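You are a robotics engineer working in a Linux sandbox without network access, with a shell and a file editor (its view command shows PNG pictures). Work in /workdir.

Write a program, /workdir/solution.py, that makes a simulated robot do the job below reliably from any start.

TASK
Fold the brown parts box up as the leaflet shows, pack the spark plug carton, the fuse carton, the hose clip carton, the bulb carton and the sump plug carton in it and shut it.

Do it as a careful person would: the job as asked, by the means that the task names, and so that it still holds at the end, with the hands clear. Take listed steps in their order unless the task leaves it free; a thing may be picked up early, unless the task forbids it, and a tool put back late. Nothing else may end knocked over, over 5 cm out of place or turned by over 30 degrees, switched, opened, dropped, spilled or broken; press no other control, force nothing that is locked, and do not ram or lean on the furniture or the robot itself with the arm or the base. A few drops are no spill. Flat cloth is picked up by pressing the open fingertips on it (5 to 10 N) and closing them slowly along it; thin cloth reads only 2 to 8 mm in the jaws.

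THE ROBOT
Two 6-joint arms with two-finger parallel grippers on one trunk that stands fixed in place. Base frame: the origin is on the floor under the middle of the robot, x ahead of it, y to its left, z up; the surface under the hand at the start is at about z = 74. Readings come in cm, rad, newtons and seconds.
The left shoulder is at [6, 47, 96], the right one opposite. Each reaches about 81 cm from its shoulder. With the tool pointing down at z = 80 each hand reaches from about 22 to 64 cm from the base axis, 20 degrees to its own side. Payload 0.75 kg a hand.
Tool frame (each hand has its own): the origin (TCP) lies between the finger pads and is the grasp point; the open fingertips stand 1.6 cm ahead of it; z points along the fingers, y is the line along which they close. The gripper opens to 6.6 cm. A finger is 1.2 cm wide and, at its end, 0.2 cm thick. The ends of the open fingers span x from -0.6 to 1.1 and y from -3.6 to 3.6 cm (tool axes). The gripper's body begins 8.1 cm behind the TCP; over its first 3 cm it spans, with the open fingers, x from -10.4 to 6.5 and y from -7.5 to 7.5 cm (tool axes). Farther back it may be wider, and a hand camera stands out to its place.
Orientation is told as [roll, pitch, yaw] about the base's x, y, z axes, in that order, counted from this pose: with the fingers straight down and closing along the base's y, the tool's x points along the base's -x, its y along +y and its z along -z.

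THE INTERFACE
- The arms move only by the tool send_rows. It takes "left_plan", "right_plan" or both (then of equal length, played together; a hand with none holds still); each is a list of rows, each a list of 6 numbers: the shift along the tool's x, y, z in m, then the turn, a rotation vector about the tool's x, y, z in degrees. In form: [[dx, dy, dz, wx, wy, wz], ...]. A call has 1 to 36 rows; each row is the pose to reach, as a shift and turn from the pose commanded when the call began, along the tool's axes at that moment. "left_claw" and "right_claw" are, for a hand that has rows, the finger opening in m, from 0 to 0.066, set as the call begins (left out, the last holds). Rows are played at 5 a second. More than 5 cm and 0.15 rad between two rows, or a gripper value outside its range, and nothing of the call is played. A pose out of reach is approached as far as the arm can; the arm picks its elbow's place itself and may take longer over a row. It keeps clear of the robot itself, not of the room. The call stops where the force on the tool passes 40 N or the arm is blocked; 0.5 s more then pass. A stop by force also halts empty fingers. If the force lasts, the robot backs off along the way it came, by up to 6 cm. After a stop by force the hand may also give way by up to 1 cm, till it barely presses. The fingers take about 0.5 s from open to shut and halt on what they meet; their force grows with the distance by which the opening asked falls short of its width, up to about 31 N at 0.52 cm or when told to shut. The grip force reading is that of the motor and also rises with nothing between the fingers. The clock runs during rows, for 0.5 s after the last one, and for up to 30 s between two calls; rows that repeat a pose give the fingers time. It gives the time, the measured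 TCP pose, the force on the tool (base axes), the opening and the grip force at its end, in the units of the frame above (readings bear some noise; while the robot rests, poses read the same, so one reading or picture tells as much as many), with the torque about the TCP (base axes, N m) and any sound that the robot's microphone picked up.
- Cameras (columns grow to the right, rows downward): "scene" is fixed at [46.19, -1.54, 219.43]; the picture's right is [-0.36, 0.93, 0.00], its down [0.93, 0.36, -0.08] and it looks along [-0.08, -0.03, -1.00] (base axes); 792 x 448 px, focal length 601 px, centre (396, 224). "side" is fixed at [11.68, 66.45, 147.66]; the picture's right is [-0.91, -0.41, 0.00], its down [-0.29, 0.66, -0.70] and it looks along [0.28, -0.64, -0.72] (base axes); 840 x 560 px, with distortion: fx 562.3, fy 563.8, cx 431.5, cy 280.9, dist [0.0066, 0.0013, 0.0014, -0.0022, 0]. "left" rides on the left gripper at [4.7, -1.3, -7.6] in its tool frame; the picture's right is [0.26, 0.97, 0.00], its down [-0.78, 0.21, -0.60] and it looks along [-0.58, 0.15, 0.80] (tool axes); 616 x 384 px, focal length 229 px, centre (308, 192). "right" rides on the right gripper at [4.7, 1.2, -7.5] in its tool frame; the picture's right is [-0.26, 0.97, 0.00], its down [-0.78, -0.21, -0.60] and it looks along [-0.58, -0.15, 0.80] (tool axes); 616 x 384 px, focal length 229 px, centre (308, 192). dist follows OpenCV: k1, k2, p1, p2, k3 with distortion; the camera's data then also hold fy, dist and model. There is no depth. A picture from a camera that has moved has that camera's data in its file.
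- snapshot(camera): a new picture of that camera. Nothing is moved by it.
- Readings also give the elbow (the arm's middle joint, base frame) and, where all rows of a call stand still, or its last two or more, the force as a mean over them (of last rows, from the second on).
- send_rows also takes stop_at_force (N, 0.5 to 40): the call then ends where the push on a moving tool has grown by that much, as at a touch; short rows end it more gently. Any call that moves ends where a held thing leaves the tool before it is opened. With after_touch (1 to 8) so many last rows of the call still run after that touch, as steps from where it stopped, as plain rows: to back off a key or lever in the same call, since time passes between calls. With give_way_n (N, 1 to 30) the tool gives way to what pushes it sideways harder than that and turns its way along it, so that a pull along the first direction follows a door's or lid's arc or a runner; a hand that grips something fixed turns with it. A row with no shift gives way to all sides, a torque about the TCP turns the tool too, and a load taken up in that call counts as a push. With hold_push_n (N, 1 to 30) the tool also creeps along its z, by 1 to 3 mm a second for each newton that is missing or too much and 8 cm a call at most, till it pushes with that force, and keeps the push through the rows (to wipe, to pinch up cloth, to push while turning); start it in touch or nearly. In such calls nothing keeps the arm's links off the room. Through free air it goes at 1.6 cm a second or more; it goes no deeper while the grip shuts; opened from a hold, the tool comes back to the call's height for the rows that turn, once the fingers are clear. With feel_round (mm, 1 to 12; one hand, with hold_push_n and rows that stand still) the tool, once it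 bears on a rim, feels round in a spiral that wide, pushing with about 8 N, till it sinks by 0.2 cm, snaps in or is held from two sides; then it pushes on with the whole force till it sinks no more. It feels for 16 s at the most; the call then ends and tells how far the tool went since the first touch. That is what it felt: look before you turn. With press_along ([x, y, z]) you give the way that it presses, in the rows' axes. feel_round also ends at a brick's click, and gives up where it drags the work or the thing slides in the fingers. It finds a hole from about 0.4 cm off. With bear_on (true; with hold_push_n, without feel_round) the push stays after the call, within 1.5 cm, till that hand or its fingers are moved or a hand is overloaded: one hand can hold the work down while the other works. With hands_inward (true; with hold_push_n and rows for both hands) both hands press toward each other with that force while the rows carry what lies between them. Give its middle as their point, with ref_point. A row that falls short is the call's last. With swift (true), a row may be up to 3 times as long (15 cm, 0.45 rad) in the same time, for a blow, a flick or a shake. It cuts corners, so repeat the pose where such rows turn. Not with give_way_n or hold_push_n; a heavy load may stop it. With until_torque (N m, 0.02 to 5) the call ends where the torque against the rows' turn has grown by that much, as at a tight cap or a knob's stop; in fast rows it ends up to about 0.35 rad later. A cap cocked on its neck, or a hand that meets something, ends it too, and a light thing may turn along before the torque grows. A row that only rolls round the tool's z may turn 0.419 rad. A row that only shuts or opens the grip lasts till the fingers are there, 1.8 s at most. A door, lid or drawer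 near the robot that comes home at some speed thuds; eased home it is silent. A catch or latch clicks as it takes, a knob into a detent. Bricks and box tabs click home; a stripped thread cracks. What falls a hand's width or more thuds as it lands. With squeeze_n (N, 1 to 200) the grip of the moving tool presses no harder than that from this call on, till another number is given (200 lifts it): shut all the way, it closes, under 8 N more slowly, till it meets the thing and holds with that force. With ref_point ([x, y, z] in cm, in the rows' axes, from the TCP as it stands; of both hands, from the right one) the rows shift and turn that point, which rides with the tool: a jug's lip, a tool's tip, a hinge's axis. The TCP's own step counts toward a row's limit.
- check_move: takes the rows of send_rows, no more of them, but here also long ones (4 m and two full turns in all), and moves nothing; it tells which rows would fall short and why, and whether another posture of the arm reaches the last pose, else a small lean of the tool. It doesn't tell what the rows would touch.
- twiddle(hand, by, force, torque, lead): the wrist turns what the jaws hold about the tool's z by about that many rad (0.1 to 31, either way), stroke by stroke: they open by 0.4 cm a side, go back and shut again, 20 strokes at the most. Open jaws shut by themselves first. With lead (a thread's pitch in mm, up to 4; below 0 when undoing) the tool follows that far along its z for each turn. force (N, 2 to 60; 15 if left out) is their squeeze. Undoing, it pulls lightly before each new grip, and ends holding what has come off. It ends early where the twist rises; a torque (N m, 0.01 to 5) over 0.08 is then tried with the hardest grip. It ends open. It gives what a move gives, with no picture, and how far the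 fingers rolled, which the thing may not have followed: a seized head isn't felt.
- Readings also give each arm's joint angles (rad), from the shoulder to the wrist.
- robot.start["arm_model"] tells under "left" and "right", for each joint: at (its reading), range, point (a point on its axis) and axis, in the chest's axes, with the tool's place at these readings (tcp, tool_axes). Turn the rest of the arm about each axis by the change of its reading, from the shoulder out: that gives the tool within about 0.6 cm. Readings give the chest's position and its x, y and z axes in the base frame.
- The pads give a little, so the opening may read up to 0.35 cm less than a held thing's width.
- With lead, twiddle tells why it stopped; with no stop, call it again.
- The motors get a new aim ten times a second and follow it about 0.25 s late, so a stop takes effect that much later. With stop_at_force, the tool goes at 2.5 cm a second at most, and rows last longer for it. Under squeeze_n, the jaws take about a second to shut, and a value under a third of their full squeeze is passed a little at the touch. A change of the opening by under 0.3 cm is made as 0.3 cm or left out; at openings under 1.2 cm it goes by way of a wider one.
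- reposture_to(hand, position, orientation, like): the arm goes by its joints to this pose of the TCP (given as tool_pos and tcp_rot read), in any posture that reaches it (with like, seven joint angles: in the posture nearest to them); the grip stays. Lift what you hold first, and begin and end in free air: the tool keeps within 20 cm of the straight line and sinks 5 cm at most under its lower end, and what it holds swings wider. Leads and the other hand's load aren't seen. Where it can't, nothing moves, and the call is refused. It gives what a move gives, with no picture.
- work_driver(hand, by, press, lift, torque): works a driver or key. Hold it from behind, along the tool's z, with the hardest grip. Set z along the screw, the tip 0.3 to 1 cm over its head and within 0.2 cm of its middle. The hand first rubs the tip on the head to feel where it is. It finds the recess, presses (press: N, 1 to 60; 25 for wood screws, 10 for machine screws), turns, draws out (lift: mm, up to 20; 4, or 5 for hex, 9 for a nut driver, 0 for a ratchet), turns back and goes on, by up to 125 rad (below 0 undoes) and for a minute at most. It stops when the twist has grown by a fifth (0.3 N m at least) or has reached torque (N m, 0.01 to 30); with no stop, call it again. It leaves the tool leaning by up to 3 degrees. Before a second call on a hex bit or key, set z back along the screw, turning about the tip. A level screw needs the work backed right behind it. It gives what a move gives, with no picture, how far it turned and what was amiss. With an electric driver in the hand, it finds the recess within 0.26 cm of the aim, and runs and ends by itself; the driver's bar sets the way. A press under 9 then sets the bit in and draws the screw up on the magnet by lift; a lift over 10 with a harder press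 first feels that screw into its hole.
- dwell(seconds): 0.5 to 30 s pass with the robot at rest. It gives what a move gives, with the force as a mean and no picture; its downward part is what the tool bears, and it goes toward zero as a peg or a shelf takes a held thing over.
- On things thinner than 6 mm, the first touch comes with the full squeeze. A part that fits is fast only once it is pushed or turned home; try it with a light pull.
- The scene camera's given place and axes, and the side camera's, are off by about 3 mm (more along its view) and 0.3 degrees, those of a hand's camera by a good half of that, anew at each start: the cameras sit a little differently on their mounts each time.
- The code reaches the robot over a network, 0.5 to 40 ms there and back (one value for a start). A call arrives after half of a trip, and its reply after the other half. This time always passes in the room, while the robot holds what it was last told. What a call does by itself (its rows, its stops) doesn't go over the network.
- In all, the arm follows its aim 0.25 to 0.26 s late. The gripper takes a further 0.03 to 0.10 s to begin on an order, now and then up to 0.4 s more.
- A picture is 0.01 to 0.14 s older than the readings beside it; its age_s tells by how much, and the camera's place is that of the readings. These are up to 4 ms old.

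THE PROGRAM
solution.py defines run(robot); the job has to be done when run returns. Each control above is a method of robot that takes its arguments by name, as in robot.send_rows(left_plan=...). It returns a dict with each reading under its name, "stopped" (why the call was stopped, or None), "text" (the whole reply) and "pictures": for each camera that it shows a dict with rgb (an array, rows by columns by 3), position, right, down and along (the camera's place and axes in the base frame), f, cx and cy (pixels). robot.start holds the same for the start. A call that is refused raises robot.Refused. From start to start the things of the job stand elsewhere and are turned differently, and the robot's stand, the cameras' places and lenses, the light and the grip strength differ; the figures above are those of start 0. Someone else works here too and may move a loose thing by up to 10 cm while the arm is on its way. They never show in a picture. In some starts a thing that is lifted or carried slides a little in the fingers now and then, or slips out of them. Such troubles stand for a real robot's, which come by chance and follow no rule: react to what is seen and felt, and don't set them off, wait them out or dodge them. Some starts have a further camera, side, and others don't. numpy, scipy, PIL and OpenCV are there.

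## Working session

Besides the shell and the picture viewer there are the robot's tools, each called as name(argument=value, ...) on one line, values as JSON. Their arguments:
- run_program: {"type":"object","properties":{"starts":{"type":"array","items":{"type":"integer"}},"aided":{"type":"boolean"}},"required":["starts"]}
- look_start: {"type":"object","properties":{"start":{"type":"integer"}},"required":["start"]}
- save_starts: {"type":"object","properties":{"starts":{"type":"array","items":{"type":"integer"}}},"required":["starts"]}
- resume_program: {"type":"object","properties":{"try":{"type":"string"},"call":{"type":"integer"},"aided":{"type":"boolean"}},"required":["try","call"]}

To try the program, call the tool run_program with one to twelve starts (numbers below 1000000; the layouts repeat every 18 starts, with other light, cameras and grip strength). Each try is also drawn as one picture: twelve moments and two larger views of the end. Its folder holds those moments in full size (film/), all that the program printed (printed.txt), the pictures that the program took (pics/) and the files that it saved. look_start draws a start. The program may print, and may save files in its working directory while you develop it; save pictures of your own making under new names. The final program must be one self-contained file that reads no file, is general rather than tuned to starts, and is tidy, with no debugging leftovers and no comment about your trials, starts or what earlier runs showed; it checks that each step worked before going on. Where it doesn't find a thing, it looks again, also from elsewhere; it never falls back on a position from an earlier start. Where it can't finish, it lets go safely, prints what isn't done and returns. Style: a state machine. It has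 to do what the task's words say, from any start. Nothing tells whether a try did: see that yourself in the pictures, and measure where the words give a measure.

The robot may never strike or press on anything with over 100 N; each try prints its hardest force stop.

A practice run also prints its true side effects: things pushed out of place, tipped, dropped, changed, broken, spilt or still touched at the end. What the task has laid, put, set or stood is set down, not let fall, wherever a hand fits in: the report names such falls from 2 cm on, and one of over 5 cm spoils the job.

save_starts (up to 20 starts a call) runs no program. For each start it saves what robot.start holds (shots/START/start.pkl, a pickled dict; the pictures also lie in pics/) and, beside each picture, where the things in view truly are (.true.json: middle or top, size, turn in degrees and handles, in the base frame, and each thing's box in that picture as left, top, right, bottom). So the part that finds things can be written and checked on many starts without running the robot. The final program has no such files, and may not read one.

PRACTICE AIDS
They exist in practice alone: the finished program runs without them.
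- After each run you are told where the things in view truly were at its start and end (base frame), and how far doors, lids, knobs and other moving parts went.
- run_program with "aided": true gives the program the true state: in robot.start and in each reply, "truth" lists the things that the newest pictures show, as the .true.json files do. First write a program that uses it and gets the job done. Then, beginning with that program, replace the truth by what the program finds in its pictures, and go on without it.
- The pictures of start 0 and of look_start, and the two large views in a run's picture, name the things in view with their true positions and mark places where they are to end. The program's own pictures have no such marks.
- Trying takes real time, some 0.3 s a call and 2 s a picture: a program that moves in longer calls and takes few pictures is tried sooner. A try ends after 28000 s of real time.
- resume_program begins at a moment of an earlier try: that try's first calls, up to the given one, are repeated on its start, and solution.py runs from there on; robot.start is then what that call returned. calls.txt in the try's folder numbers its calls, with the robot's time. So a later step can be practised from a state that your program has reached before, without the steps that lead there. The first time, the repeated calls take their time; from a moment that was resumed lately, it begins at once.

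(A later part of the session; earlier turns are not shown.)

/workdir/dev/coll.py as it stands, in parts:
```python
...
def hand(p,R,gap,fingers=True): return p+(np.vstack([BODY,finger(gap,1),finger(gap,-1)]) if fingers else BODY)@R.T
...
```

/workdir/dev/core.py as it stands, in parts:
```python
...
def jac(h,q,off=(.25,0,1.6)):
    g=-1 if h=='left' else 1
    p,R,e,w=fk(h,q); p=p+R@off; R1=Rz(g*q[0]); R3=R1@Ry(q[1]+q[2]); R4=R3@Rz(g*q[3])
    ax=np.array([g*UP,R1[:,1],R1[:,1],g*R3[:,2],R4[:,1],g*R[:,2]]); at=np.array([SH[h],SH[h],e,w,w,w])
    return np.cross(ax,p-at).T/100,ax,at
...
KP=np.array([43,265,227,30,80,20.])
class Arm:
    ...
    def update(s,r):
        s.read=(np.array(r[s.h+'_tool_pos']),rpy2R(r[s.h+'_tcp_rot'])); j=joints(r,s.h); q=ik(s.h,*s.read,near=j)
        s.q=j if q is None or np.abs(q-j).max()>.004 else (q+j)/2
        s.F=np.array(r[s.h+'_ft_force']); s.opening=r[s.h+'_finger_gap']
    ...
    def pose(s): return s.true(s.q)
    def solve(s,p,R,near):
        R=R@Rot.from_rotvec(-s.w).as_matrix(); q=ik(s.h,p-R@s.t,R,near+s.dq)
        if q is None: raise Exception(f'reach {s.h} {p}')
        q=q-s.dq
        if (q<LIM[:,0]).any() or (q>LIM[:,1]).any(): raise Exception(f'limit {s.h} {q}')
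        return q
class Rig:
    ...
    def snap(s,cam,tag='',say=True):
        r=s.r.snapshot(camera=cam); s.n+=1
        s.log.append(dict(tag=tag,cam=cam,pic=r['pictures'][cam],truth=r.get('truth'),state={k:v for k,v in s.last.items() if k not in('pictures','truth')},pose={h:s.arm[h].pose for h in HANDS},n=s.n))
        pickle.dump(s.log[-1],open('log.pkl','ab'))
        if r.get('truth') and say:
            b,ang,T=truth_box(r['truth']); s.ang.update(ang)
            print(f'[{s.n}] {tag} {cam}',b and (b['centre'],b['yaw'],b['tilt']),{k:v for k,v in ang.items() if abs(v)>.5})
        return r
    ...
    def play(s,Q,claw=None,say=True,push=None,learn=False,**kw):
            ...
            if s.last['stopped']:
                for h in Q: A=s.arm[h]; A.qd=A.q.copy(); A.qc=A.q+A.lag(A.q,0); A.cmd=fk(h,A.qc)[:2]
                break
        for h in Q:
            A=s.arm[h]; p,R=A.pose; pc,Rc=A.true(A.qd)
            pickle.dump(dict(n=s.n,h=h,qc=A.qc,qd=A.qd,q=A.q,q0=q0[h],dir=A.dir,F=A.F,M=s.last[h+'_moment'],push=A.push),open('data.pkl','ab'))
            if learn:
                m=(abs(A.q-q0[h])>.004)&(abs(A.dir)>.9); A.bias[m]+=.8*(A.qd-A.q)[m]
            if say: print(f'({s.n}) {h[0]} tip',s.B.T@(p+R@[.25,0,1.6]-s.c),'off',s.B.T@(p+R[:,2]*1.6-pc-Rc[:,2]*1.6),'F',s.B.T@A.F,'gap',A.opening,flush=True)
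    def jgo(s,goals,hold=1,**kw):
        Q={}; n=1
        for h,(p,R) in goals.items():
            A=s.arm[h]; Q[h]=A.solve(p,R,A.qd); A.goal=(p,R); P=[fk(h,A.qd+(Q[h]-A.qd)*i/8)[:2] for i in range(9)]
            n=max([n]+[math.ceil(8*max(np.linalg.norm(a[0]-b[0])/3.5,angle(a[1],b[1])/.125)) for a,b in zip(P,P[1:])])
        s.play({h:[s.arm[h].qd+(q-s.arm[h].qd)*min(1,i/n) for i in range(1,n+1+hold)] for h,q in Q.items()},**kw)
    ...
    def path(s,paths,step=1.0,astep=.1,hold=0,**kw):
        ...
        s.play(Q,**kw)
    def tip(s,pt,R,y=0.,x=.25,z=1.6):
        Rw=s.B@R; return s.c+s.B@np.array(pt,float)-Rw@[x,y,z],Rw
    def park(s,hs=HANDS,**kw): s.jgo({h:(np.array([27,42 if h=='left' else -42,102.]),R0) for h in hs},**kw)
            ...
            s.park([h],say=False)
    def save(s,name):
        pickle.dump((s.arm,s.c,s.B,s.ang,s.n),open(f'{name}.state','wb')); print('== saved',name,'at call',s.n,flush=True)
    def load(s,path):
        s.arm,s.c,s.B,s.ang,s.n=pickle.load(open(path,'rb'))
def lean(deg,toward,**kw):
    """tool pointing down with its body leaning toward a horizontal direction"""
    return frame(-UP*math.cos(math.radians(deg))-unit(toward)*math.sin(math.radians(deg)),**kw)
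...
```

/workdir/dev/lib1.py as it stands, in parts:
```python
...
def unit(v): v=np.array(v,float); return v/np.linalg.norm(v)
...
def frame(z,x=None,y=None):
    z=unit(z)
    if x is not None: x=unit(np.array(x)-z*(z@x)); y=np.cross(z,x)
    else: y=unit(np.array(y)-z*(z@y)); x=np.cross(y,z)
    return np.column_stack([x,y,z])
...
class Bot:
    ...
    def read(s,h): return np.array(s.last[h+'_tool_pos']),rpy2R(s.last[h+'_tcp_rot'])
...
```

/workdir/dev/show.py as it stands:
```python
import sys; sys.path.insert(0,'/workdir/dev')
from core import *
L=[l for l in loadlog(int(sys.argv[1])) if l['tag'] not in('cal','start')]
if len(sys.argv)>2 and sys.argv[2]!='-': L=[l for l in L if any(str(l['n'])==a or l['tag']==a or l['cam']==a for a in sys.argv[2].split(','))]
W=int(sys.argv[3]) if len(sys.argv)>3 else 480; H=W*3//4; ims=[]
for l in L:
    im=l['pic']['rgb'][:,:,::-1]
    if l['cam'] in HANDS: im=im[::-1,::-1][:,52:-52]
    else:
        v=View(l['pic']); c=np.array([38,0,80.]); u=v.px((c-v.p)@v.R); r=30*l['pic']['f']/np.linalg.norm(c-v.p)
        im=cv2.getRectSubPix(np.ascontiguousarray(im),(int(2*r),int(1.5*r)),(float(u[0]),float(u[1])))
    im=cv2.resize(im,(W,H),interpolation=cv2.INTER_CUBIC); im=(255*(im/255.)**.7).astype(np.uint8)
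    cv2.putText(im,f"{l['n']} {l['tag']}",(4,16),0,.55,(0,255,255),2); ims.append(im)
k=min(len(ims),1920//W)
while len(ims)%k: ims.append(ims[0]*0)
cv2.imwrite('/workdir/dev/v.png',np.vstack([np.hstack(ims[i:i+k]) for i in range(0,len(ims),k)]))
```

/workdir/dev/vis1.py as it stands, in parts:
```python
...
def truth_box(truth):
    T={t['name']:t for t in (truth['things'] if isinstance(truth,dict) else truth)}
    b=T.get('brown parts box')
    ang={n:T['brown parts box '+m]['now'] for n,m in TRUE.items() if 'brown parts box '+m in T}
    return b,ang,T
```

View /workdir/dev/v.png

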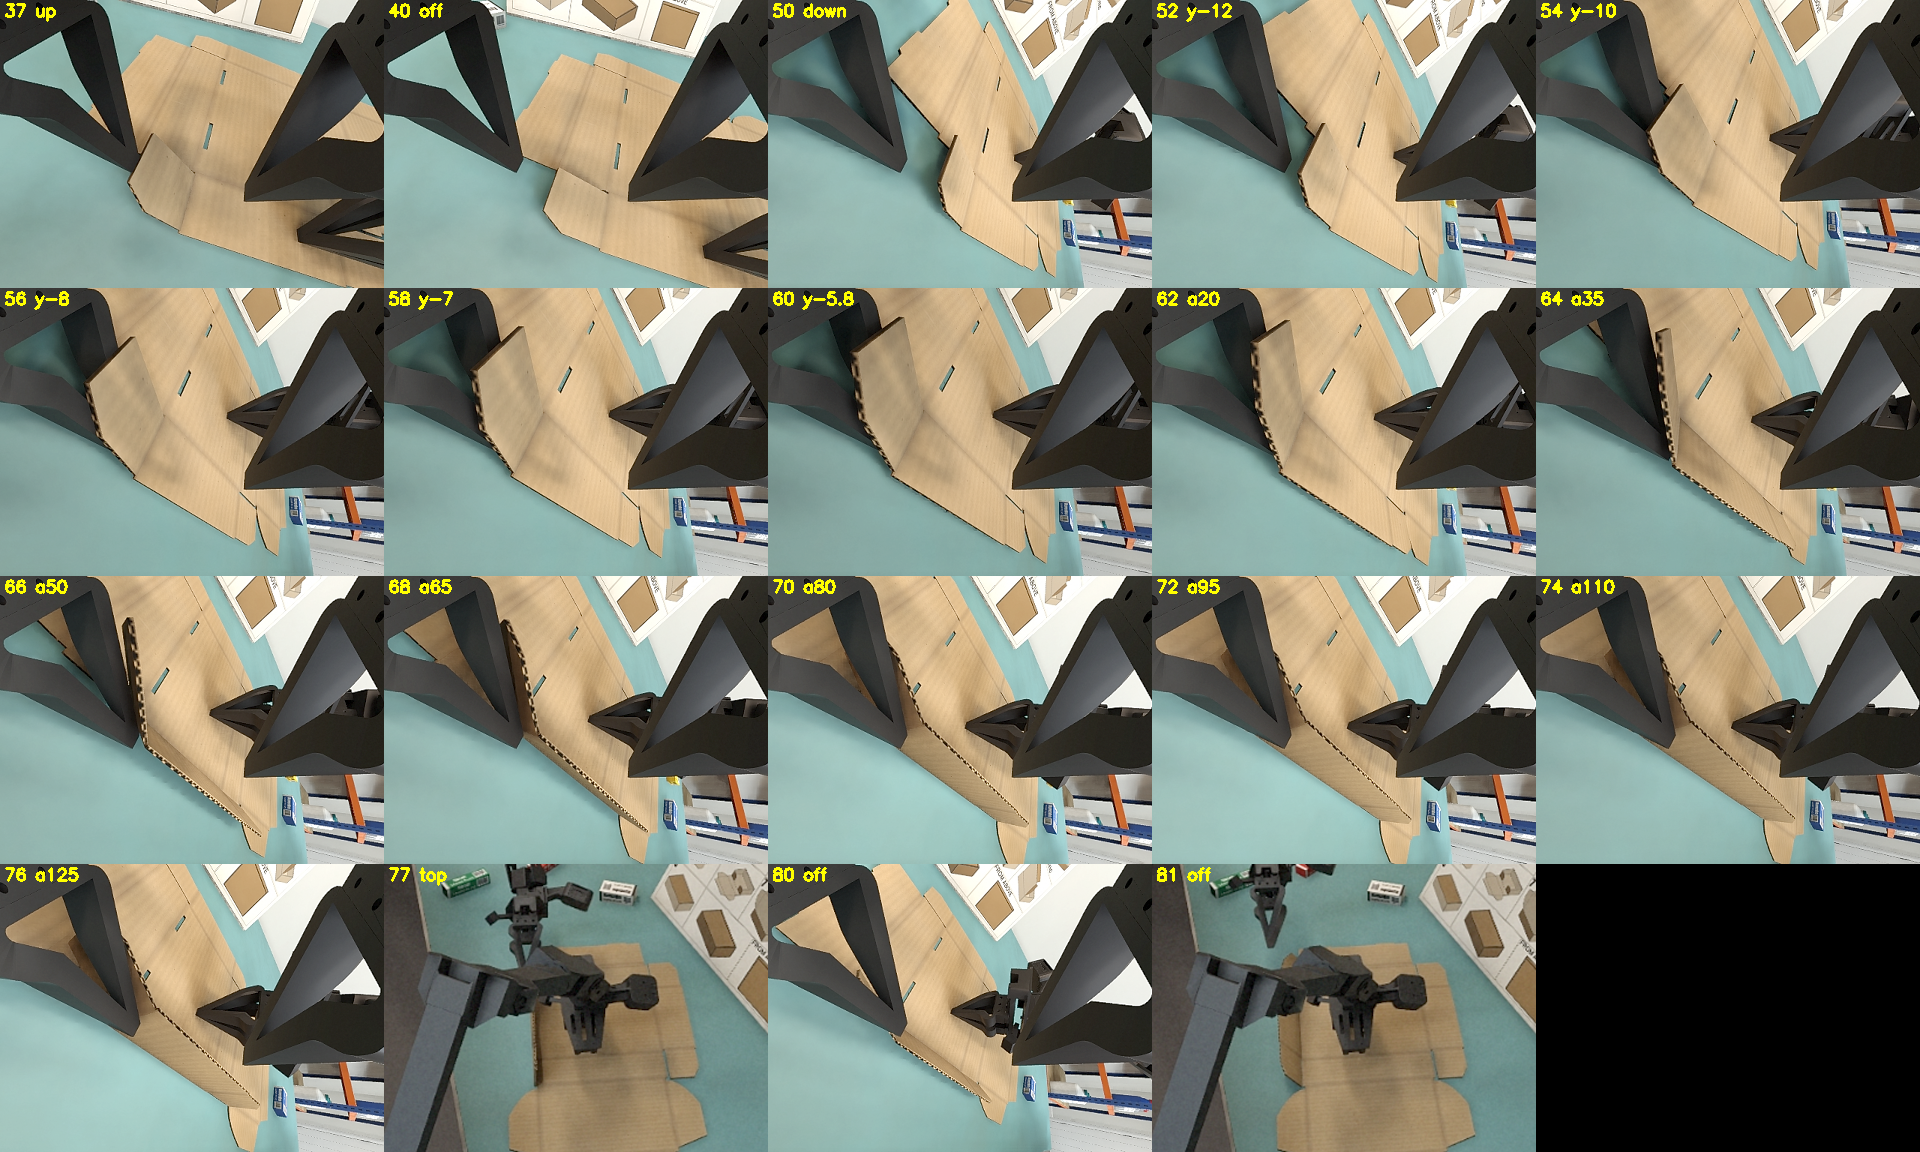

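```bash
cd /workdir; python - <<'EOF'
import re
s=open('dev/core.py').read()
s=s.replace("""    def save(s,name):""","""    def keep(s): pickle.dump((s.n,(s.arm,s.c,s.B,s.ang,s.n)),open('states.pkl','ab'))
    def resume(s,run,n):
        import glob
        f=open(glob.glob(f'/workdir/runs/{run:03d}_*/states.pkl')[0],'rb')
        while True:
            try: k,st=pickle.load(f)
            except EOFError: break
            if k<=n: s.arm,s.c,s.B,s.ang,_=st
        s.n=n
    def dwell(s,t):
        s.last=s.r.dwell(seconds=t); s.n+=1
        for A in s.arm.values(): A.update(s.last)
        s.keep()
    def follow(s,r):
        b,ang,T=truth_box(r['truth']); s.c=np.array([*b['centre'][:2],74.0]); y=np.radians(b['yaw'])
        if abs((y-math.atan2(s.B[1,0],s.B[0,0])+np.pi)%(2*np.pi)-np.pi)>.012: s.B=Rz(y)
        s.keep()
    def save(s,name):""")
s=s.replace("""'gap',A.opening,flush=True)
""","""'gap',A.opening,'t',s.last['clock'],flush=True)
        s.keep()
""")
s=s.replace("""s.B.T@(p+R@[.25,0,1.6]-s.c),'off'""","""s.B.T@(p+R@getattr(A,'pt',[.25,0,1.6])-s.c),'off'""")
s=s.replace("""    def tip(s,pt,R,y=0.,x=.25,z=1.6):
""","""    def tip(s,pt,R,y=0.,x=.25,z=1.6,h=None):
        if h: s.arm[h].pt=[x,y,z]
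""")
open('dev/core.py','w').write(s)
EOF
cat > solution.py <<'EOF'
import sys; sys.path.insert(0,'/workdir/dev')
from core import *
def run(robot):
    sys.stdout=open('out.txt','w',buffering=1); t0=time.time()
    g=Rig(robot); g.load('/workdir/runs/011_start2/in.state')
    F,K='left','right'
    RF=lean(55,[0,-1,0],x=[1,0,0]); s=-np.sign(RF[1,1])
    T=lambda x,y,z:g.tip([x,y,z],RF,s*3.4,h=F)
    def arc(a,y=-6.6,u=3.8):
        c,sn=np.cos(np.radians(a)),np.sin(np.radians(a)); return T(10.17+u*c+.6*sn,y,.2+u*sn)
    def push(a,f): return {F:[-f*np.sin(np.radians(a)),0,f*np.cos(np.radians(a))]}
    g.path({F:[arc(a) for a in (10,20,30,40,50)]},step=.4,push=push(50,5))
    g.path({F:[arc(a) for a in (60,70)]},step=.4,push=push(70,5)); g.snap(F,'70')
    g.path({F:[T(15,-8.5,3),T(17,-8.5,3)]},step=1,push=push(0,0)); g.snap(F,'off')
    RF=lean(35,[0,-1,0],y=[1,0,0]); s=1
    T=lambda x,y,z:g.tip([x,y,z],RF,s*3.3,h=F)
    g.path({F:[(g.arm[F].goal[0]+[0,0,9],g.arm[F].goal[1])]},step=3,say=False)
    g.jgo({F:T(16.5,-3,9)},say=False)
    g.path({F:[T(16.5,-3,1.5)]},step=2,hold=1,learn=True)
    for hold in (0,10,30,60):
        g.path({F:[T(14,-3,2),T(12,-3,3),T(10.5,-3,3.3)]},step=.6,push={F:[-4,0,0]}); g.snap(F,'90')
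        for k in range(0,hold,30): g.dwell(min(hold,30)); print(g.arm[F].F)
        g.path({F:[T(16.5,-3,1.5)]},step=2,push=push(0,0)); g.snap(F,f'off{hold}')
    g.dwell(30); g.snap(F,'later')
    print(time.time()-t0)
EOF
```

```text
(no output)
```

resume_program(try="011_start2", call=60, aided=true)

```text
start 2: the program ran to its end; ended at 266 s after 30 calls; force stops 0; side effects: kit box is still touched; picture: runs/012_start2/film.png
truly, at the start (base frame, cm): brown parts box middle [41.0, 2.0, 74.1], turned 172.0 degrees; spark plug carton middle [27.0, 41.8, 75.1], turned 19.0 degrees; brown parts box inside top [40.9, 1.8, 74.3], turned 172.0 degrees; fuse carton middle [42.8, 44.6, 75.0], turned 35.0 degrees; hose clip carton middle [54.2, 31.7, 75.2], turned 151.0 degrees; bulb carton middle [44.2, -41.0, 75.1], turned -85.0 degrees; sump plug carton middle [33.6, -35.9, 75.1], turned 161.0 degrees; brown parts box back wall middle [39.5, -8.0, 74.1], turned to -0.0 degrees (shut 90.0, open 0.0); brown parts box right back ear middle [26.9, -6.1, 74.1], turned to 0.0 degrees (shut 90.0, open 0.0); brown parts box right side middle [28.3, 3.8, 74.1], turned to 0.0 degrees (shut 90.0, open 0.0); brown parts box lid middle [38.2, -17.5, 74.1], turned to -0.0 degrees (shut 90.0, open 0.0); brown parts box right lid wing middle [26.5, -16.1, 74.1], turned to 0.0 degrees (shut 90.0, open 0.0); brown parts box inner wall middle [43.3, 17.8, 74.1], turned to -0.0 degrees (shut 90.0, open 0.0); brown parts box right front ear middle [29.7, 13.7, 74.1], turned to -0.0 degrees (shut 90.0, open 0.0); brown parts box wall top middle [42.9, 14.9, 74.1], turned to -0.0 degrees (shut 90.0, open 0.0); brown parts box left back ear middle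 [52.2, -9.8, 74.1], turned to 0.0 degrees (shut 90.0, open 0.0)
truly, at the end (base frame, cm): brown parts box middle [41.0, 1.9, 74.1], turned 172.0 degrees; spark plug carton middle [27.0, 41.8, 75.1], turned 19.0 degrees; brown parts box inside top [41.0, 1.8, 74.3], turned 172.0 degrees; fuse carton middle [42.8, 44.6, 75.0], turned 35.0 degrees; hose clip carton middle [54.2, 31.7, 75.2], turned 151.0 degrees; bulb carton middle [44.2, -41.0, 75.1], turned -85.0 degrees; sump plug carton middle [33.6, -35.9, 75.1], turned 161.0 degrees; brown parts box right side middle [28.3, 3.8, 74.2], turned to 1.3 degrees (shut 90.0, open 0.0); brown parts box right front ear middle [29.7, 12.8, 76.3], turned to 45.5 degrees (shut 90.0, open 0.0); brown parts box back wall middle [39.6, -8.0, 74.1], turned to 0.1 degrees (shut 90.0, open 0.0); brown parts box front wall middle [42.5, 11.9, 74.2], turned to 0.0 degrees (shut 90.0, open 0.0); brown parts box right back ear middle [26.9, -6.1, 74.2], turned to 0.1 degrees (shut 90.0, open 0.0); brown parts box wall top middle [42.9, 14.9, 74.2], turned to -0.0 degrees (shut 90.0, open 0.0); brown parts box left side middle [53.7, 0.1, 74.2], turned to 0.1 degrees (shut 90.0, open 0.0); brown parts box left back ear middle [52.2, -9.8, 74.2], turned to 0.1 degrees (shut 90.0, open 0.0); brown parts box inner wall middle [43.3, 17.8, 74.2], turned to -0.0 degrees (shut 90.0, open 0.0)
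truly, parts that move: brown parts box back wall turns from 90 (shut) to 0 (open) degrees: -0 at the start, -0 to 0.1 on the way, 0.1 at the end; brown parts box right back ear turns from 90 (shut) to 0 (open) degrees: 0 at the start, 0 to 0.2 on the way, 0.1 at the end; brown parts box right side turns from 90 (shut) to 0 (open) degrees: 0 at the start, -0.1 to 7.3 on the way, 1.3 at the end; brown parts box lid turns from 90 (shut) to 0 (open) degrees: -0 at the start, -0 to -0 on the way, 0 at the end; brown parts box right lid wing turns from 90 (shut) to 0 (open) degrees: 0 at the start, 0 to 0 on the way, 0 at the end; brown parts box inner wall turns from 90 (shut) to 0 (open) degrees: -0 at the start, -0 to -0 on the way, -0 at the end; brown parts box right front ear turns from 90 (shut) to 0 (open) degrees: -0 at the start, -0 to 88.3 on the way, 45.5 at the end; brown parts box wall top turns from 90 (shut) to 0 (open) degrees: -0 at the start, -0 to -0 on the way, -0 at the end
```

```bash
cd /workdir; cat runs/012*/out.txt; python dev/show.py 12 - 384
```

```text
(61) l tip [11.35 -7.46  3.51] off [-1.81 -0.9   0.41] F [ 0.1 -1.4 -1.7] gap 6.6 t 105.9
(62) l tip [10.16 -7.61  4.21] off [-1.97 -1.05  0.45] F [ 1.32 -1.42 -1.3 ] gap 6.6 t 107.3
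[63] 70 left ([41.0, 2.0, 74.1], 172.0, 0) {'side+': 3.5, 'fear+': 86.4}
(64) l tip [17.01 -8.63  2.95] off [-0.   -0.12 -0.06] F [-1.93  0.73 -2.4 ] gap 6.6 t 109.1
[65] off left ([41.0, 2.0, 74.1], 172.0, 0) {'side+': 1.2, 'fear+': 45.6}
(68) l tip [16.51 -3.1   1.42] off [ 0.01 -0.11 -0.08] F [ 0.94 -1.58  0.6 ] gap 6.6 t 115.4
(69) l tip [ 8.93 -4.01  3.53] off [-1.56 -1.13  0.28] F [ 1.52 -1.39  1.1 ] gap 6.6 t 118.4
[70] 90 left ([41.0, 2.0, 74.1], 172.0, 0) {'side+': 1.2, 'fear+': 45.6}
(71) l tip [16.4  -3.03  1.45] off [-0.1  -0.01 -0.04] F [-1.25  1.64 -2.  ] gap 6.6 t 119.8
[72] off0 left ([41.0, 2.0, 74.1], 172.0, 0) {'side+': 1.2, 'fear+': 45.6}
(73) l tip [ 8.9  -4.    3.57] off [-1.6  -1.11  0.31] F [ 1.98 -1.12  1.4 ] gap 6.6 t 122.8
[74] 90 left ([41.0, 2.0, 74.1], 172.0, 0) {'side+': 1.2, 'fear+': 45.6}
[-1.3  0.7  0. ]
(76) l tip [16.49 -3.03  1.54] off [-0.01 -0.01  0.04] F [-1.36  1.01 -1.7 ] gap 6.6 t 134.7
[77] off10 left ([41.0, 2.0, 74.1], 172.0, 0) {'side+': 1.2, 'fear+': 45.6}
(78) l tip [ 8.88 -4.02  3.54] off [-1.61 -1.15  0.28] F [ 2.67 -2.34 -0.1 ] gap 6.6 t 137.8
[79] 90 left ([41.0, 2.0, 74.1], 172.0, 0) {'side+': 1.2, 'fear+': 45.6}
[0.2 0.7 0.3]
(81) l tip [16.39 -2.94  1.56] off [-0.11  0.08  0.08] F [-1.52  1.39 -1.9 ] gap 6.6 t 169.7
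[82] off30 left ([41.0, 2.0, 74.1], 172.0, 0) {'side+': 1.2, 'fear+': 45.6}
(83) l tip [ 8.85 -3.99  3.54] off [-1.64 -1.12  0.29] F [ 3.   -1.18  0.3 ] gap 6.6 t 172.7
[84] 90 left ([41.0, 1.9, 74.1], 172.0, 0) {'side+': 1.2, 'fear+': 45.6}
[-0.8  0.1  0.7]
[0.4 0.5 0.7]
(87) l tip [16.44 -2.94  1.55] off [-0.06  0.07  0.06] F [-3.17  0.95 -2.2 ] gap 6.6 t 235.2
[88] off60 left ([41.0, 1.9, 74.1], 172.0, 0) {'side+': 1.3, 'fear+': 45.5}
[90] later left ([41.0, 1.9, 74.1], 172.0, 0) {'side+': 1.3, 'fear+': 45.5}
312.33033657073975
```

```bash
cd /workdir; cat > solution.py <<'EOF'
import sys; sys.path.insert(0,'/workdir/dev')
from core import *
def run(robot):
    sys.stdout=open('out.txt','w',buffering=1); t0=time.time()
    g=Rig(robot); g.resume(12,65)
    F,K='left','right'
    g.path({F:[(g.arm[F].goal[0]+[0,0,9],g.arm[F].goal[1])]},step=3,say=False)
    RF=lean(25,[0,-1,0],x=[1,0,0]); s=-np.sign(RF[1,1])
    T=lambda a,r=4.5:g.tip([13.2,-7.09-r*np.cos(np.radians(a)),.15+r*np.sin(np.radians(a))],RF,0,h=F)
    g.jgo({F:g.tip([13.2,-14,8],RF)},claw={F:0},say=False)
    g.path({F:[T(20,7),T(20)]},step=2,hold=1,learn=True)
    for top,hold in ((85,0),(85,3),(85,10),(85,30),(105,0),(125,0),(125,10),(145,0)):
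        g.path({F:[T(a) for a in np.arange(25,top+1,10)]},step=1.5,push={F:[0,1.5,0]}); g.snap(F,f'{top}')
        if hold: g.dwell(hold)
        g.path({F:[T(a) for a in np.arange(top-10,24,-10)]},step=2,push={F:[0,0,0]},say=False); g.snap(F,f'off{hold}')
    print(time.time()-t0)
EOF
```

```text
(no output)
```

resume_program(try="012_start2", call=65, aided=true)

```text
start 2: the program ran to its end; ended at 206 s after 39 calls; force stops 0; side effects: kit box is still touched; picture: runs/013_start2/film.png
truly, at the start (base frame, cm): brown parts box middle [41.0, 2.0, 74.1], turned 172.0 degrees; spark plug carton middle [27.0, 41.8, 75.1], turned 19.0 degrees; brown parts box inside top [40.9, 1.8, 74.3], turned 172.0 degrees; fuse carton middle [42.8, 44.6, 75.0], turned 35.0 degrees; hose clip carton middle [54.2, 31.7, 75.2], turned 151.0 degrees; bulb carton middle [44.2, -41.0, 75.1], turned -85.0 degrees; sump plug carton middle [33.6, -35.9, 75.1], turned 161.0 degrees; brown parts box back wall middle [39.5, -8.0, 74.1], turned to -0.0 degrees (shut 90.0, open 0.0); brown parts box right back ear middle [26.9, -6.1, 74.1], turned to 0.0 degrees (shut 90.0, open 0.0); brown parts box right side middle [28.3, 3.8, 74.1], turned to 0.0 degrees (shut 90.0, open 0.0); brown parts box lid middle [38.2, -17.5, 74.1], turned to -0.0 degrees (shut 90.0, open 0.0); brown parts box right lid wing middle [26.5, -16.1, 74.1], turned to 0.0 degrees (shut 90.0, open 0.0); brown parts box inner wall middle [43.3, 17.8, 74.1], turned to -0.0 degrees (shut 90.0, open 0.0); brown parts box right front ear middle [29.7, 13.7, 74.1], turned to -0.0 degrees (shut 90.0, open 0.0); brown parts box wall top middle [42.9, 14.9, 74.1], turned to -0.0 degrees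 (shut 90.0, open 0.0); brown parts box left back ear middle [52.2, -9.8, 74.1], turned to 0.0 degrees (shut 90.0, open 0.0)
truly, at the end (base frame, cm): brown parts box middle [41.0, 1.9, 74.1], turned 172.0 degrees; spark plug carton middle [27.0, 41.8, 75.1], turned 19.0 degrees; fuse carton middle [42.8, 44.6, 75.0], turned 35.0 degrees; hose clip carton middle [54.2, 31.7, 75.2], turned 151.0 degrees; bulb carton middle [44.2, -41.0, 75.1], turned -85.0 degrees; sump plug carton middle [33.6, -35.9, 75.1], turned 161.0 degrees; brown parts box right front ear middle [29.5, 11.2, 77.1], turned to 80.9 degrees (shut 90.0, open 0.0); brown parts box back wall middle [39.6, -8.0, 74.1], turned to 0.1 degrees (shut 90.0, open 0.0); brown parts box right side middle [28.3, 3.8, 74.2], turned to 1.0 degrees (shut 90.0, open 0.0); brown parts box front wall middle [42.4, 11.9, 74.2], turned to 0.0 degrees (shut 90.0, open 0.0); brown parts box right back ear middle [26.9, -6.1, 74.2], turned to 0.1 degrees (shut 90.0, open 0.0); brown parts box wall top middle [42.9, 14.9, 74.2], turned to -0.0 degrees (shut 90.0, open 0.0); brown parts box inner wall middle [43.3, 17.8, 74.2], turned to -0.0 degrees (shut 90.0, open 0.0); brown parts box left side middle [53.7, 0.1, 74.2], turned to 0.1 degrees (shut 90.0, open 0.0); brown parts box left back ear middle [52.3, -9.8, 74.2], turned to 0.1 degrees (shut 90.0, open 0.0); brown parts box lid middle [38.2, -17.5, 74.2], turned to -0.1 degrees (shut 90.0, open 0.0)
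truly, parts that move: brown parts box back wall turns from 90 (shut) to 0 (open) degrees: -0 at the start, -0 to 0.1 on the way, 0.1 at the end; brown parts box right back ear turns from 90 (shut) to 0 (open) degrees: 0 at the start, 0 to 0.2 on the way, 0.1 at the end; brown parts box right side turns from 90 (shut) to 0 (open) degrees: 0 at the start, 0 to 7.3 on the way, 1 at the end; brown parts box lid turns from 90 (shut) to 0 (open) degrees: -0 at the start, -0.1 to -0 on the way, -0.1 at the end; brown parts box right lid wing turns from 90 (shut) to 0 (open) degrees: 0 at the start, 0 to 0 on the way, 0 at the end; brown parts box inner wall turns from 90 (shut) to 0 (open) degrees: -0 at the start, -0 to -0 on the way, -0 at the end; brown parts box right front ear turns from 90 (shut) to 0 (open) degrees: -0 at the start, -0 to 148.7 on the way, 80.9 at the end; brown parts box wall top turns from 90 (shut) to 0 (open) degrees: -0 at the start, -0 to -0 on the way, -0 at the end
```

```bash
cd /workdir; cat runs/013*/out.txt | cut -c1-150
```

```text
(68) l tip [ 13.17 -11.38   1.59] off [-0.03 -0.06 -0.1 ] F [ 0.77 -1.1   1.3 ] gap 0.0 t 114.0
(69) l tip [13.52 -7.34  4.73] off [0.32 0.15 0.1 ] F [ 1.85 -2.96  1.8 ] gap 0.0 t 116.0
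[70] 85 left ([41.0, 2.0, 74.1], 172.0, 0) {'side+': 1.6, 'fear+': 89.1}
[72] off0 left ([41.0, 2.0, 74.1], 172.0, 0) {'side+': 1.4, 'fear+': 47.0}
(73) l tip [13.64 -7.34  4.72] off [0.44 0.14 0.09] F [ 1.28 -2.54  0.2 ] gap 0.0 t 119.8
[74] 85 left ([41.0, 2.0, 74.1], 172.0, 0) {'side+': 1.5, 'fear+': 89.3}
[77] off3 left ([41.0, 2.0, 74.1], 172.0, 0) {'side+': 1.5, 'fear+': 50.8}
(78) l tip [13.55 -7.33  4.77] off [0.35 0.15 0.14] F [ 1.03 -2.17  0.2 ] gap 0.0 t 127.2
[79] 85 left ([41.0, 2.0, 74.1], 172.0, 0) {'side+': 1.6, 'fear+': 88.9}
[82] off10 left ([41.0, 2.0, 74.1], 172.0, 0) {'side+': 1.6, 'fear+': 52.8}
(83) l tip [13.6  -7.28  4.73] off [0.4  0.21 0.09] F [ 1.63 -1.48  0.9 ] gap 0.0 t 141.6
[84] 85 left ([41.0, 2.0, 74.1], 172.0, 0) {'side+': 1.8, 'fear+': 89.6}
[87] off30 left ([41.0, 1.9, 74.1], 172.0, 0) {'side+': 1.8, 'fear+': 53.7}
(88) l tip [13.64 -5.78  4.59] off [0.44 0.15 0.09] F [ 1.67 -1.07  0.8 ] gap 0.0 t 176.3
[89] 105 left ([41.0, 1.9, 74.1], 172.0, 0) {'side+': 1.8, 'fear+': 109.5}
[91] off0 left ([41.0, 1.9, 74.1], 172.0, 0) {'side+': 1.8, 'fear+': 57.0}
(92) l tip [13.51 -4.3   3.93] off [0.31 0.21 0.09] F [ 2.1  -1.21  0.6 ] gap 0.0 t 181.3
[93] 125 left ([41.0, 1.9, 74.1], 172.0, 0) {'side+': 1.8, 'fear+': 130.2}
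[95] off0 left ([41.0, 1.9, 74.1], 172.0, 0) {'side+': 1.2, 'fear+': 65.0}
(96) l tip [13.51 -4.33  3.99] off [0.31 0.18 0.15] F [ 1.96 -3.05  0.7 ] gap 0.0 t 186.8
[97] 125 left ([41.0, 1.9, 74.1], 172.0, 0) {'side+': 1.4, 'fear+': 129.2}
[100] off10 left ([41.0, 1.9, 74.1], 172.0, 0) {'side+': 1.0, 'fear+': 77.0}
(101) l tip [13.52 -3.18  2.93] off [0.32 0.22 0.19] F [ 1.35 -1.62  2.8 ] gap 0.0 t 203.2
[102] 145 left ([41.0, 1.9, 74.1], 172.0, 0) {'side+': 1.1, 'fear+': 148.7}
[104] off0 left ([41.0, 1.9, 74.1], 172.0, 0) {'side+': 1.0, 'fear+': 80.9}
114.90776228904724
```

```bash
cd /workdir; cat > solution.py <<'EOF'
import sys; sys.path.insert(0,'/workdir/dev')
from core import *
def run(robot):
    sys.stdout=open('out.txt','w',buffering=1); t0=time.time()
    g=Rig(robot); g.resume(12,65)
    F,K='left','right'
    g.path({F:[(g.arm[F].goal[0]+[0,0,9],g.arm[F].goal[1])]},step=3,say=False)
    RF=lean(5,[0,-1,0],x=[1,0,0])
    T=lambda a,r=4.5:g.tip([13.2,-7.09-r*np.cos(np.radians(a)),.15+r*np.sin(np.radians(a))],RF,0,h=F)
    g.jgo({F:g.tip([13.2,-7.5,8],RF)},claw={F:0},say=False)
    g.path({F:[T(75)]},step=2,hold=1,learn=True)
    for low,hold in ((25,0),(25,10),(3,0),(3,10),(3,10)):
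        g.path({F:[T(a) for a in np.arange(65,low-1,-10)]+[T(low)]},step=1.5,push={F:[0,0,-2]},hold=1); g.snap(F,f'{low}')
        if hold: g.dwell(hold)
        g.path({F:[T(a) for a in np.arange(low+10,76,10)]},step=2,push={F:[0,0,0]},say=False); g.snap(F,f'off{hold}')
    print(time.time()-t0)
EOF
```

```text
(no output)
```

resume_program(try="012_start2", call=65, aided=true)

```text
start 2: the program ran to its end; ended at 166 s after 26 calls; force stops 0; side effects: kit box is still touched; picture: runs/014_start2/film.png
truly, at the start (base frame, cm): brown parts box middle [41.0, 2.0, 74.1], turned 172.0 degrees; spark plug carton middle [27.0, 41.8, 75.1], turned 19.0 degrees; brown parts box inside top [40.9, 1.8, 74.3], turned 172.0 degrees; fuse carton middle [42.8, 44.6, 75.0], turned 35.0 degrees; hose clip carton middle [54.2, 31.7, 75.2], turned 151.0 degrees; bulb carton middle [44.2, -41.0, 75.1], turned -85.0 degrees; sump plug carton middle [33.6, -35.9, 75.1], turned 161.0 degrees; brown parts box back wall middle [39.5, -8.0, 74.1], turned to -0.0 degrees (shut 90.0, open 0.0); brown parts box right back ear middle [26.9, -6.1, 74.1], turned to 0.0 degrees (shut 90.0, open 0.0); brown parts box right side middle [28.3, 3.8, 74.1], turned to 0.0 degrees (shut 90.0, open 0.0); brown parts box lid middle [38.2, -17.5, 74.1], turned to -0.0 degrees (shut 90.0, open 0.0); brown parts box right lid wing middle [26.5, -16.1, 74.1], turned to 0.0 degrees (shut 90.0, open 0.0); brown parts box inner wall middle [43.3, 17.8, 74.1], turned to -0.0 degrees (shut 90.0, open 0.0); brown parts box right front ear middle [29.7, 13.7, 74.1], turned to -0.0 degrees (shut 90.0, open 0.0); brown parts box wall top middle [42.9, 14.9, 74.1], turned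 to -0.0 degrees (shut 90.0, open 0.0); brown parts box left back ear middle [52.2, -9.8, 74.1], turned to 0.0 degrees (shut 90.0, open 0.0)
truly, at the end (base frame, cm): brown parts box middle [41.0, 2.0, 74.1], turned 172.0 degrees; spark plug carton middle [27.0, 41.8, 75.1], turned 19.0 degrees; fuse carton middle [42.8, 44.6, 75.0], turned 35.0 degrees; hose clip carton middle [54.2, 31.7, 75.2], turned 151.0 degrees; bulb carton middle [44.2, -41.0, 75.1], turned -85.0 degrees; sump plug carton middle [33.6, -35.9, 75.1], turned 161.0 degrees; brown parts box right front ear middle [29.8, 13.6, 74.8], turned to 13.1 degrees (shut 90.0, open 0.0); brown parts box back wall middle [39.6, -8.0, 74.1], turned to 0.1 degrees (shut 90.0, open 0.0); brown parts box right side middle [28.3, 3.8, 74.2], turned to 0.5 degrees (shut 90.0, open 0.0); brown parts box front wall middle [42.5, 11.9, 74.2], turned to 0.0 degrees (shut 90.0, open 0.0); brown parts box right back ear middle [26.9, -6.1, 74.2], turned to 0.2 degrees (shut 90.0, open 0.0); brown parts box wall top middle [42.9, 14.9, 74.2], turned to -0.0 degrees (shut 90.0, open 0.0); brown parts box left side middle [53.7, 0.1, 74.2], turned to 0.1 degrees (shut 90.0, open 0.0); brown parts box inner wall middle [43.3, 17.8, 74.2], turned to -0.0 degrees (shut 90.0, open 0.0); brown parts box left back ear middle [52.2, -9.8, 74.2], turned to 0.1 degrees (shut 90.0, open 0.0); brown parts box lid middle [38.2, -17.5, 74.2], turned to -0.1 degrees (shut 90.0, open 0.0)
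truly, parts that move: brown parts box back wall turns from 90 (shut) to 0 (open) degrees: -0 at the start, -0 to 0.1 on the way, 0.1 at the end; brown parts box right back ear turns from 90 (shut) to 0 (open) degrees: 0 at the start, 0 to 0.2 on the way, 0.2 at the end; brown parts box right side turns from 90 (shut) to 0 (open) degrees: 0 at the start, 0 to 1.2 on the way, 0.5 at the end; brown parts box lid turns from 90 (shut) to 0 (open) degrees: -0 at the start, -0.1 to -0 on the way, -0.1 at the end; brown parts box right lid wing turns from 90 (shut) to 0 (open) degrees: 0 at the start, 0 to 0 on the way, 0 at the end; brown parts box inner wall turns from 90 (shut) to 0 (open) degrees: -0 at the start, -0 to -0 on the way, -0 at the end; brown parts box right front ear turns from 90 (shut) to 0 (open) degrees: -0 at the start, -0.1 to 45.6 on the way, 13.1 at the end; brown parts box wall top turns from 90 (shut) to 0 (open) degrees: -0 at the start, -0 to -0 on the way, -0 at the end
```

```bash
cd /workdir; cat runs/014*/out.txt | cut -c1-150
```

```text
(68) l tip [13.17 -8.28  4.49] off [-0.03 -0.02 -0.01] F [-0.03 -0.51  1.2 ] gap 0.0 t 114.0
(69) l tip [ 13.32 -11.27   1.95] off [ 0.12 -0.1  -0.1 ] F [-0.29  1.27  1.1 ] gap 0.0 t 116.0
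[70] 25 left ([41.0, 2.0, 74.1], 172.0, 0) {'side+': 1.2, 'fear+': 17.1}
[72] off0 left ([41.0, 2.0, 74.1], 172.0, 0) {'side+': 1.2, 'fear+': 33.4}
(73) l tip [ 13.4  -11.17   1.93] off [ 0.2   0.   -0.12] F [-0.37  0.45  1.7 ] gap 0.0 t 119.6
[74] 25 left ([41.0, 2.0, 74.1], 172.0, 0) {'side+': 1.2, 'fear+': 16.8}
[77] off10 left ([41.0, 2.0, 74.1], 172.0, 0) {'side+': 1.2, 'fear+': 28.3}
(78) l tip [ 13.37 -11.59   0.48] off [ 0.17 -0.01  0.1 ] F [ 0.28 -0.56  9.1 ] gap 0.0 t 134.1
[79] 3 left ([41.0, 2.0, 74.1], 172.0, 0) {}
[81] off0 left ([41.0, 2.0, 74.1], 172.0, 0) {'fear+': 16.3}
(82) l tip [ 13.4  -11.63   0.5 ] off [ 0.2  -0.05  0.11] F [ 0.97 -1.07  8.6 ] gap 0.0 t 138.5
[83] 3 left ([41.0, 2.0, 74.1], 172.0, 0) {}
[86] off10 left ([41.0, 2.0, 74.1], 172.0, 0) {'fear+': 13.1}
(87) l tip [ 13.39 -11.64   0.48] off [ 0.19 -0.06  0.1 ] F [ 1.84 -0.84  9.9 ] gap 0.0 t 153.5
[88] 3 left ([41.0, 2.0, 74.1], 172.0, 0) {}
[91] off10 left ([41.0, 2.0, 74.1], 172.0, 0) {'fear+': 13.1}
71.78444147109985
```

```bash
cd /workdir; cat >> dev/core.py <<'EOF'
def cs(a): return math.cos(math.radians(a)),math.sin(math.radians(a))
def ear_axes(sg,s,e,end=-1):
    """u along the ear's hinge (up the side), v along the ear, n its inner normal"""
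    (c,sn),(ce,se)=cs(s),cs(e); u=np.array([sg*c,0,sn]); m=np.array([-sg*sn,0,c]); y=np.array([0,end,0.])
    return np.array([sg*10.17,end*7.09,.15]),u,y*ce+m*se,m*ce-y*se
def ear_grip(g,sg,s,e,psi,flip=1,pin=(3.6,2.3)):
    o,u,v,n=ear_axes(sg,s,e); c,sn=cs(psi); R=frame(-(v*c+u*sn),x=flip*(u*c-v*sn))
    return g.tip(o+u*pin[0]+v*pin[1],R,z=.3)
def fold(g,h,pose,way,angles,f=0,fmax=15,tol=.25,step=.6,extra=None,say=True):
    """follow pose(a), learning the force along way(a)"""
    A=g.arm[h]; angles=list(angles); k=0; a0=angles.pop(0)
    for a in angles+[angles[-1]]*4:
        t=way(a); g.path({h:[pose(b) for b in np.linspace(a0,a,2+int(abs(a-a0)/8))[1:]]},step=step,hold=int(a==a0),push={h:f*t+(0 if extra is None else extra)},say=say); a0=a
        tw=g.B@t; J=jac(h,A.q)[0]; c=100*tw@J@(J.T@tw/KP); p,R=A.pose; err=(A.goal[0]+A.goal[1][:,2]*1.6-p-R[:,2]*1.6)@tw
        if say: print('     a',a,'f %.1f err %.2f c %.2f'%(f,err,c))
        if a==angles[-1] and (abs(err)<tol or f>=fmax): break
        f=float(np.clip(f+np.clip(err/c,-3,3),-3,fmax))
    return f
EOF
cat > dev/p1.py <<'EOF'
from coll import *
g=Rig(Fake); g.load('/workdir/runs/007_start2/cal.state')
F,K='left','right'
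def worst(g,fp,kp):
    m=99;lo=99;pl=99;X=0;qs=[]
    try:
        qk=g.arm[K].solve(*kp,np.array([.9,.3,1.2,0,1.2,0])); PK=hand(*kp,0); q=np.array([.9,.3,1.2,0,1.2,0])
        for p,R,gap in fp:
            q=g.arm[F].solve(p,R,q); qs.append(q); P=hand(p,R,gap); m=min(m,cdist(P,PK).min()); lo=min(lo,hand(p,R,gap,False)[:,2].min()-74); pl=min(pl,np.hypot((P[:,0]-18).clip(0),(P[:,2]-83.3).clip(0)).min()); X=max(X,(P[:,0]-.5*(P[:,2]-74)).max())
    except Exception as e: return str(e)
    return f'apart {m:.1f} low {lo:.1f} plat {pl:.1f} X {X:.0f} q1max {max(q[1] for q in qs):.2f} roll {np.array(qs)[:,5].round(1)}'
if __name__=='__main__':
 g.B=Rz(np.pi); g.c=np.array([37,4,74.])
 for sg in (1,-1):
  for flip in (1,-1):
    fp=[(*ear_grip(g,sg,s,e,psi,flip),gap) for s,e,psi,gap in ((0,78,0,6.6),(45,85,40,.3),(90,85,80,.3),(90,40,75,.3),(90,-18,70,3))]
    for kx in ([0,0,-1],[1,0,0],[-1,0,0],[0,0,1]):
        print(sg,flip,kx,worst(g,fp,g.tip([sg*4,2,.3],lean(30,[0,1,0],x=kx))))
EOF
cd dev; python p1.py
```

```text
1 1 [0, 0, -1] apart 0.5 low 8.2 plat 0.0 X 37 q1max 0.60 roll [0.9 0.9 0.9 1.4 2.5]
1 1 [1, 0, 0] apart 0.5 low 8.2 plat 0.0 X 37 q1max 0.60 roll [0.9 0.9 0.9 1.4 2.5]
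1 1 [-1, 0, 0] apart 0.5 low 8.2 plat 0.0 X 37 q1max 0.60 roll [0.9 0.9 0.9 1.4 2.5]
1 1 [0, 0, 1] apart 0.6 low 8.2 plat 0.0 X 37 q1max 0.60 roll [0.9 0.9 0.9 1.4 2.5]
1 -1 [0, 0, -1] apart 0.5 low 8.2 plat 0.9 X 32 q1max 0.60 roll [-2.3 -2.2 -2.2 -1.7 -0.6]
1 -1 [1, 0, 0] apart 0.5 low 8.2 plat 0.9 X 32 q1max 0.60 roll [-2.3 -2.2 -2.2 -1.7 -0.6]
1 -1 [-1, 0, 0] apart 0.5 low 8.2 plat 0.9 X 32 q1max 0.60 roll [-2.3 -2.2 -2.2 -1.7 -0.6]
1 -1 [0, 0, 1] apart 0.6 low 8.2 plat 0.9 X 32 q1max 0.60 roll [-2.3 -2.2 -2.2 -1.7 -0.6]
-1 1 [0, 0, -1] apart 0.5 low 8.2 plat 13.9 X 53 q1max 0.93 roll [-2.6 -2.5 -2.4  2.9  1.6]
-1 1 [1, 0, 0] apart 0.5 low 8.2 plat 13.9 X 53 q1max 0.93 roll [-2.6 -2.5 -2.4  2.9  1.6]
-1 1 [-1, 0, 0] apart 0.5 low 8.2 plat 13.9 X 53 q1max 0.93 roll [-2.6 -2.5 -2.4  2.9  1.6]
-1 1 [0, 0, 1] apart 0.6 low 8.2 plat 13.9 X 53 q1max 0.93 roll [-2.6 -2.5 -2.4  2.9  1.6]
-1 -1 [0, 0, -1] apart 0.5 low 8.2 plat 18.8 X 57 q1max 0.93 roll [ 0.5  0.6  0.8 -0.2 -1.6]
-1 -1 [1, 0, 0] apart 0.5 low 8.2 plat 18.8 X 57 q1max 0.93 roll [ 0.5  0.6  0.8 -0.2 -1.6]
-1 -1 [-1, 0, 0] apart 0.5 low 8.2 plat 18.8 X 57 q1max 0.93 roll [ 0.5  0.6  0.8 -0.2 -1.6]
-1 -1 [0, 0, 1] apart 0.6 low 8.2 plat 18.8 X 57 q1max 0.93 roll [ 0.5  0.6  0.8 -0.2 -1.6]
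```

```bash
cd /workdir; cat >> dev/core.py <<'EOF'
def ear_pose(g,sg,s,lam=38,flip=1,pin=(3.6,2.4),back=0,off=0):
    c,sn=cs(lam); z=np.array([0,sn,-c]); e=math.degrees(math.atan(cs(s)[0]*c/sn)); o,u,v,n=ear_axes(sg,s,e)
    return g.tip(o+u*pin[0]+v*pin[1]-z*back-n*off,frame(z,y=-n*sg*flip),z=.3)
EOF
cat > solution.py <<'EOF'
import sys; sys.path.insert(0,'/workdir/dev')
from core import *
def run(robot):
    sys.stdout=open('out.txt','w',buffering=1); t0=time.time()
    g=Rig(robot); g.load('/workdir/runs/011_start2/pre.state')
    F,K='left','right'; sg=1; A=g.arm[F]; A.pt=[.25,0,.3]
    g.path({F:[(A.goal[0]+g.B@[0,-1.5,2],A.goal[1])]},say=False)
    P=lambda s,**k:ear_pose(g,sg,s,**k); print(P(0)[1])
    R=g.B.T@P(0)[1]; s=-np.sign(R[1,1])
    g.path({F:[g.tip([13.8,-14.5,1.2],R,s*3.3)]},hold=1)
    g.path({F:[g.tip([13.8,-13,.8],R,s*3.3),g.tip([13.8,-12,.7],R,s*3.3)]},step=.5); g.snap(F,'under')
    g.path({F:[P(0,off=1.3,back=.3)]},claw={F:3.5},step=.3,hold=1); g.snap(F,'near')
    g.path({F:[P(0)]},claw={F:2},step=.4,hold=1)
    g.path({F:[P(0)]},claw={F:0},hold=4); g.snap(F,'grip')
    def way(s):
        d=g.B.T@(P(s+1)[0]-P(s-1)[0]); return unit(d)
    f=2
    for a,b in ((0,30),(30,60),(60,90),(90,106)):
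        f=fold(g,F,P,way,[a,(a+b)/2,b],f); g.snap(F,f's{b}')
    g.dwell(6); print(A.F); g.snap('side','held')
    g.path({F:[P(106)]},push={F:[0,0,0]},hold=2); g.snap(F,'lax')
    g.path({F:[P(90)]},claw={F:6.6},hold=2)
    g.path({F:[P(90,back=5)]},hold=1); g.snap(F,'off');g.snap('side','off')
    print(time.time()-t0)
EOF
```

```text
(no output)
```

resume_program(try="011_start2", call=48, aided=true)

```text
start 2: the program ran to its end; ended at 132 s after 38 calls; force stops 0; side effects: kit box is still touched; picture: runs/015_start2/film.png
truly, at the start (base frame, cm): brown parts box middle [41.0, 2.0, 74.1], turned 172.0 degrees; spark plug carton middle [27.0, 41.8, 75.1], turned 19.0 degrees; brown parts box inside top [40.9, 1.8, 74.3], turned 172.0 degrees; fuse carton middle [42.8, 44.6, 75.0], turned 35.0 degrees; hose clip carton middle [54.2, 31.7, 75.2], turned 151.0 degrees; bulb carton middle [44.2, -41.0, 75.1], turned -85.0 degrees; sump plug carton middle [33.6, -35.9, 75.1], turned 161.0 degrees; brown parts box back wall middle [39.5, -8.0, 74.1], turned to -0.0 degrees (shut 90.0, open 0.0); brown parts box right back ear middle [26.9, -6.1, 74.1], turned to 0.0 degrees (shut 90.0, open 0.0); brown parts box right side middle [28.3, 3.8, 74.1], turned to 0.0 degrees (shut 90.0, open 0.0); brown parts box lid middle [38.2, -17.5, 74.1], turned to -0.0 degrees (shut 90.0, open 0.0); brown parts box right lid wing middle [26.5, -16.1, 74.1], turned to 0.0 degrees (shut 90.0, open 0.0); brown parts box inner wall middle [43.3, 17.8, 74.1], turned to -0.0 degrees (shut 90.0, open 0.0); brown parts box right front ear middle [29.7, 13.7, 74.1], turned to -0.0 degrees (shut 90.0, open 0.0); brown parts box wall top middle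 [42.9, 14.9, 74.1], turned to -0.0 degrees (shut 90.0, open 0.0); brown parts box left back ear middle [52.2, -9.8, 74.1], turned to 0.0 degrees (shut 90.0, open 0.0)
truly, at the end (base frame, cm): brown parts box middle [41.1, 1.9, 74.1], turned 172.0 degrees; spark plug carton middle [27.0, 41.8, 75.1], turned 19.0 degrees; fuse carton middle [42.8, 44.6, 75.0], turned 35.0 degrees; hose clip carton middle [54.2, 31.7, 75.2], turned 151.0 degrees; bulb carton middle [44.2, -41.0, 75.1], turned -85.0 degrees; sump plug carton middle [33.6, -35.9, 75.1], turned 161.0 degrees; brown parts box right front ear middle [31.3, 13.5, 76.5], turned to 2.4 degrees (shut 90.0, open 0.0); brown parts box back wall middle [39.6, -8.0, 74.1], turned to 0.1 degrees (shut 90.0, open 0.0); brown parts box right side middle [29.7, 3.6, 76.5], turned to 61.4 degrees (shut 90.0, open 0.0); brown parts box front wall middle [42.5, 11.9, 74.2], turned to 0.0 degrees (shut 90.0, open 0.0); brown parts box right back ear middle [28.3, -6.3, 76.5], turned to 0.2 degrees (shut 90.0, open 0.0); brown parts box wall top middle [42.9, 14.9, 74.2], turned to -0.0 degrees (shut 90.0, open 0.0); brown parts box inner wall middle [43.4, 17.8, 74.2], turned to -0.0 degrees (shut 90.0, open 0.0); brown parts box left side middle [53.7, 0.1, 74.2], turned to 0.0 degrees (shut 90.0, open 0.0); brown parts box left back ear middle [52.3, -9.8, 74.2], turned to 0.1 degrees (shut 90.0, open 0.0); brown parts box lid middle [38.2, -17.5, 74.2], turned to -0.1 degrees (shut 90.0, open 0.0)
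truly, parts that move: brown parts box back wall turns from 90 (shut) to 0 (open) degrees: -0 at the start, -0 to 0.1 on the way, 0.1 at the end; brown parts box right back ear turns from 90 (shut) to 0 (open) degrees: 0 at the start, 0 to 0.2 on the way, 0.2 at the end; brown parts box right side turns from 90 (shut) to 0 (open) degrees: 0 at the start, -0.1 to 105.5 on the way, 61.4 at the end; brown parts box lid turns from 90 (shut) to 0 (open) degrees: -0 at the start, -0.1 to -0 on the way, -0.1 at the end; brown parts box right lid wing turns from 90 (shut) to 0 (open) degrees: 0 at the start, 0 to 0 on the way, 0 at the end; brown parts box inner wall turns from 90 (shut) to 0 (open) degrees: -0 at the start, -0 to -0 on the way, -0 at the end; brown parts box right front ear turns from 90 (shut) to 0 (open) degrees: -0 at the start, -18.9 to 51.6 on the way, 2.4 at the end; brown parts box wall top turns from 90 (shut) to 0 (open) degrees: -0 at the start, -0 to -0 on the way, -0 at the end
```

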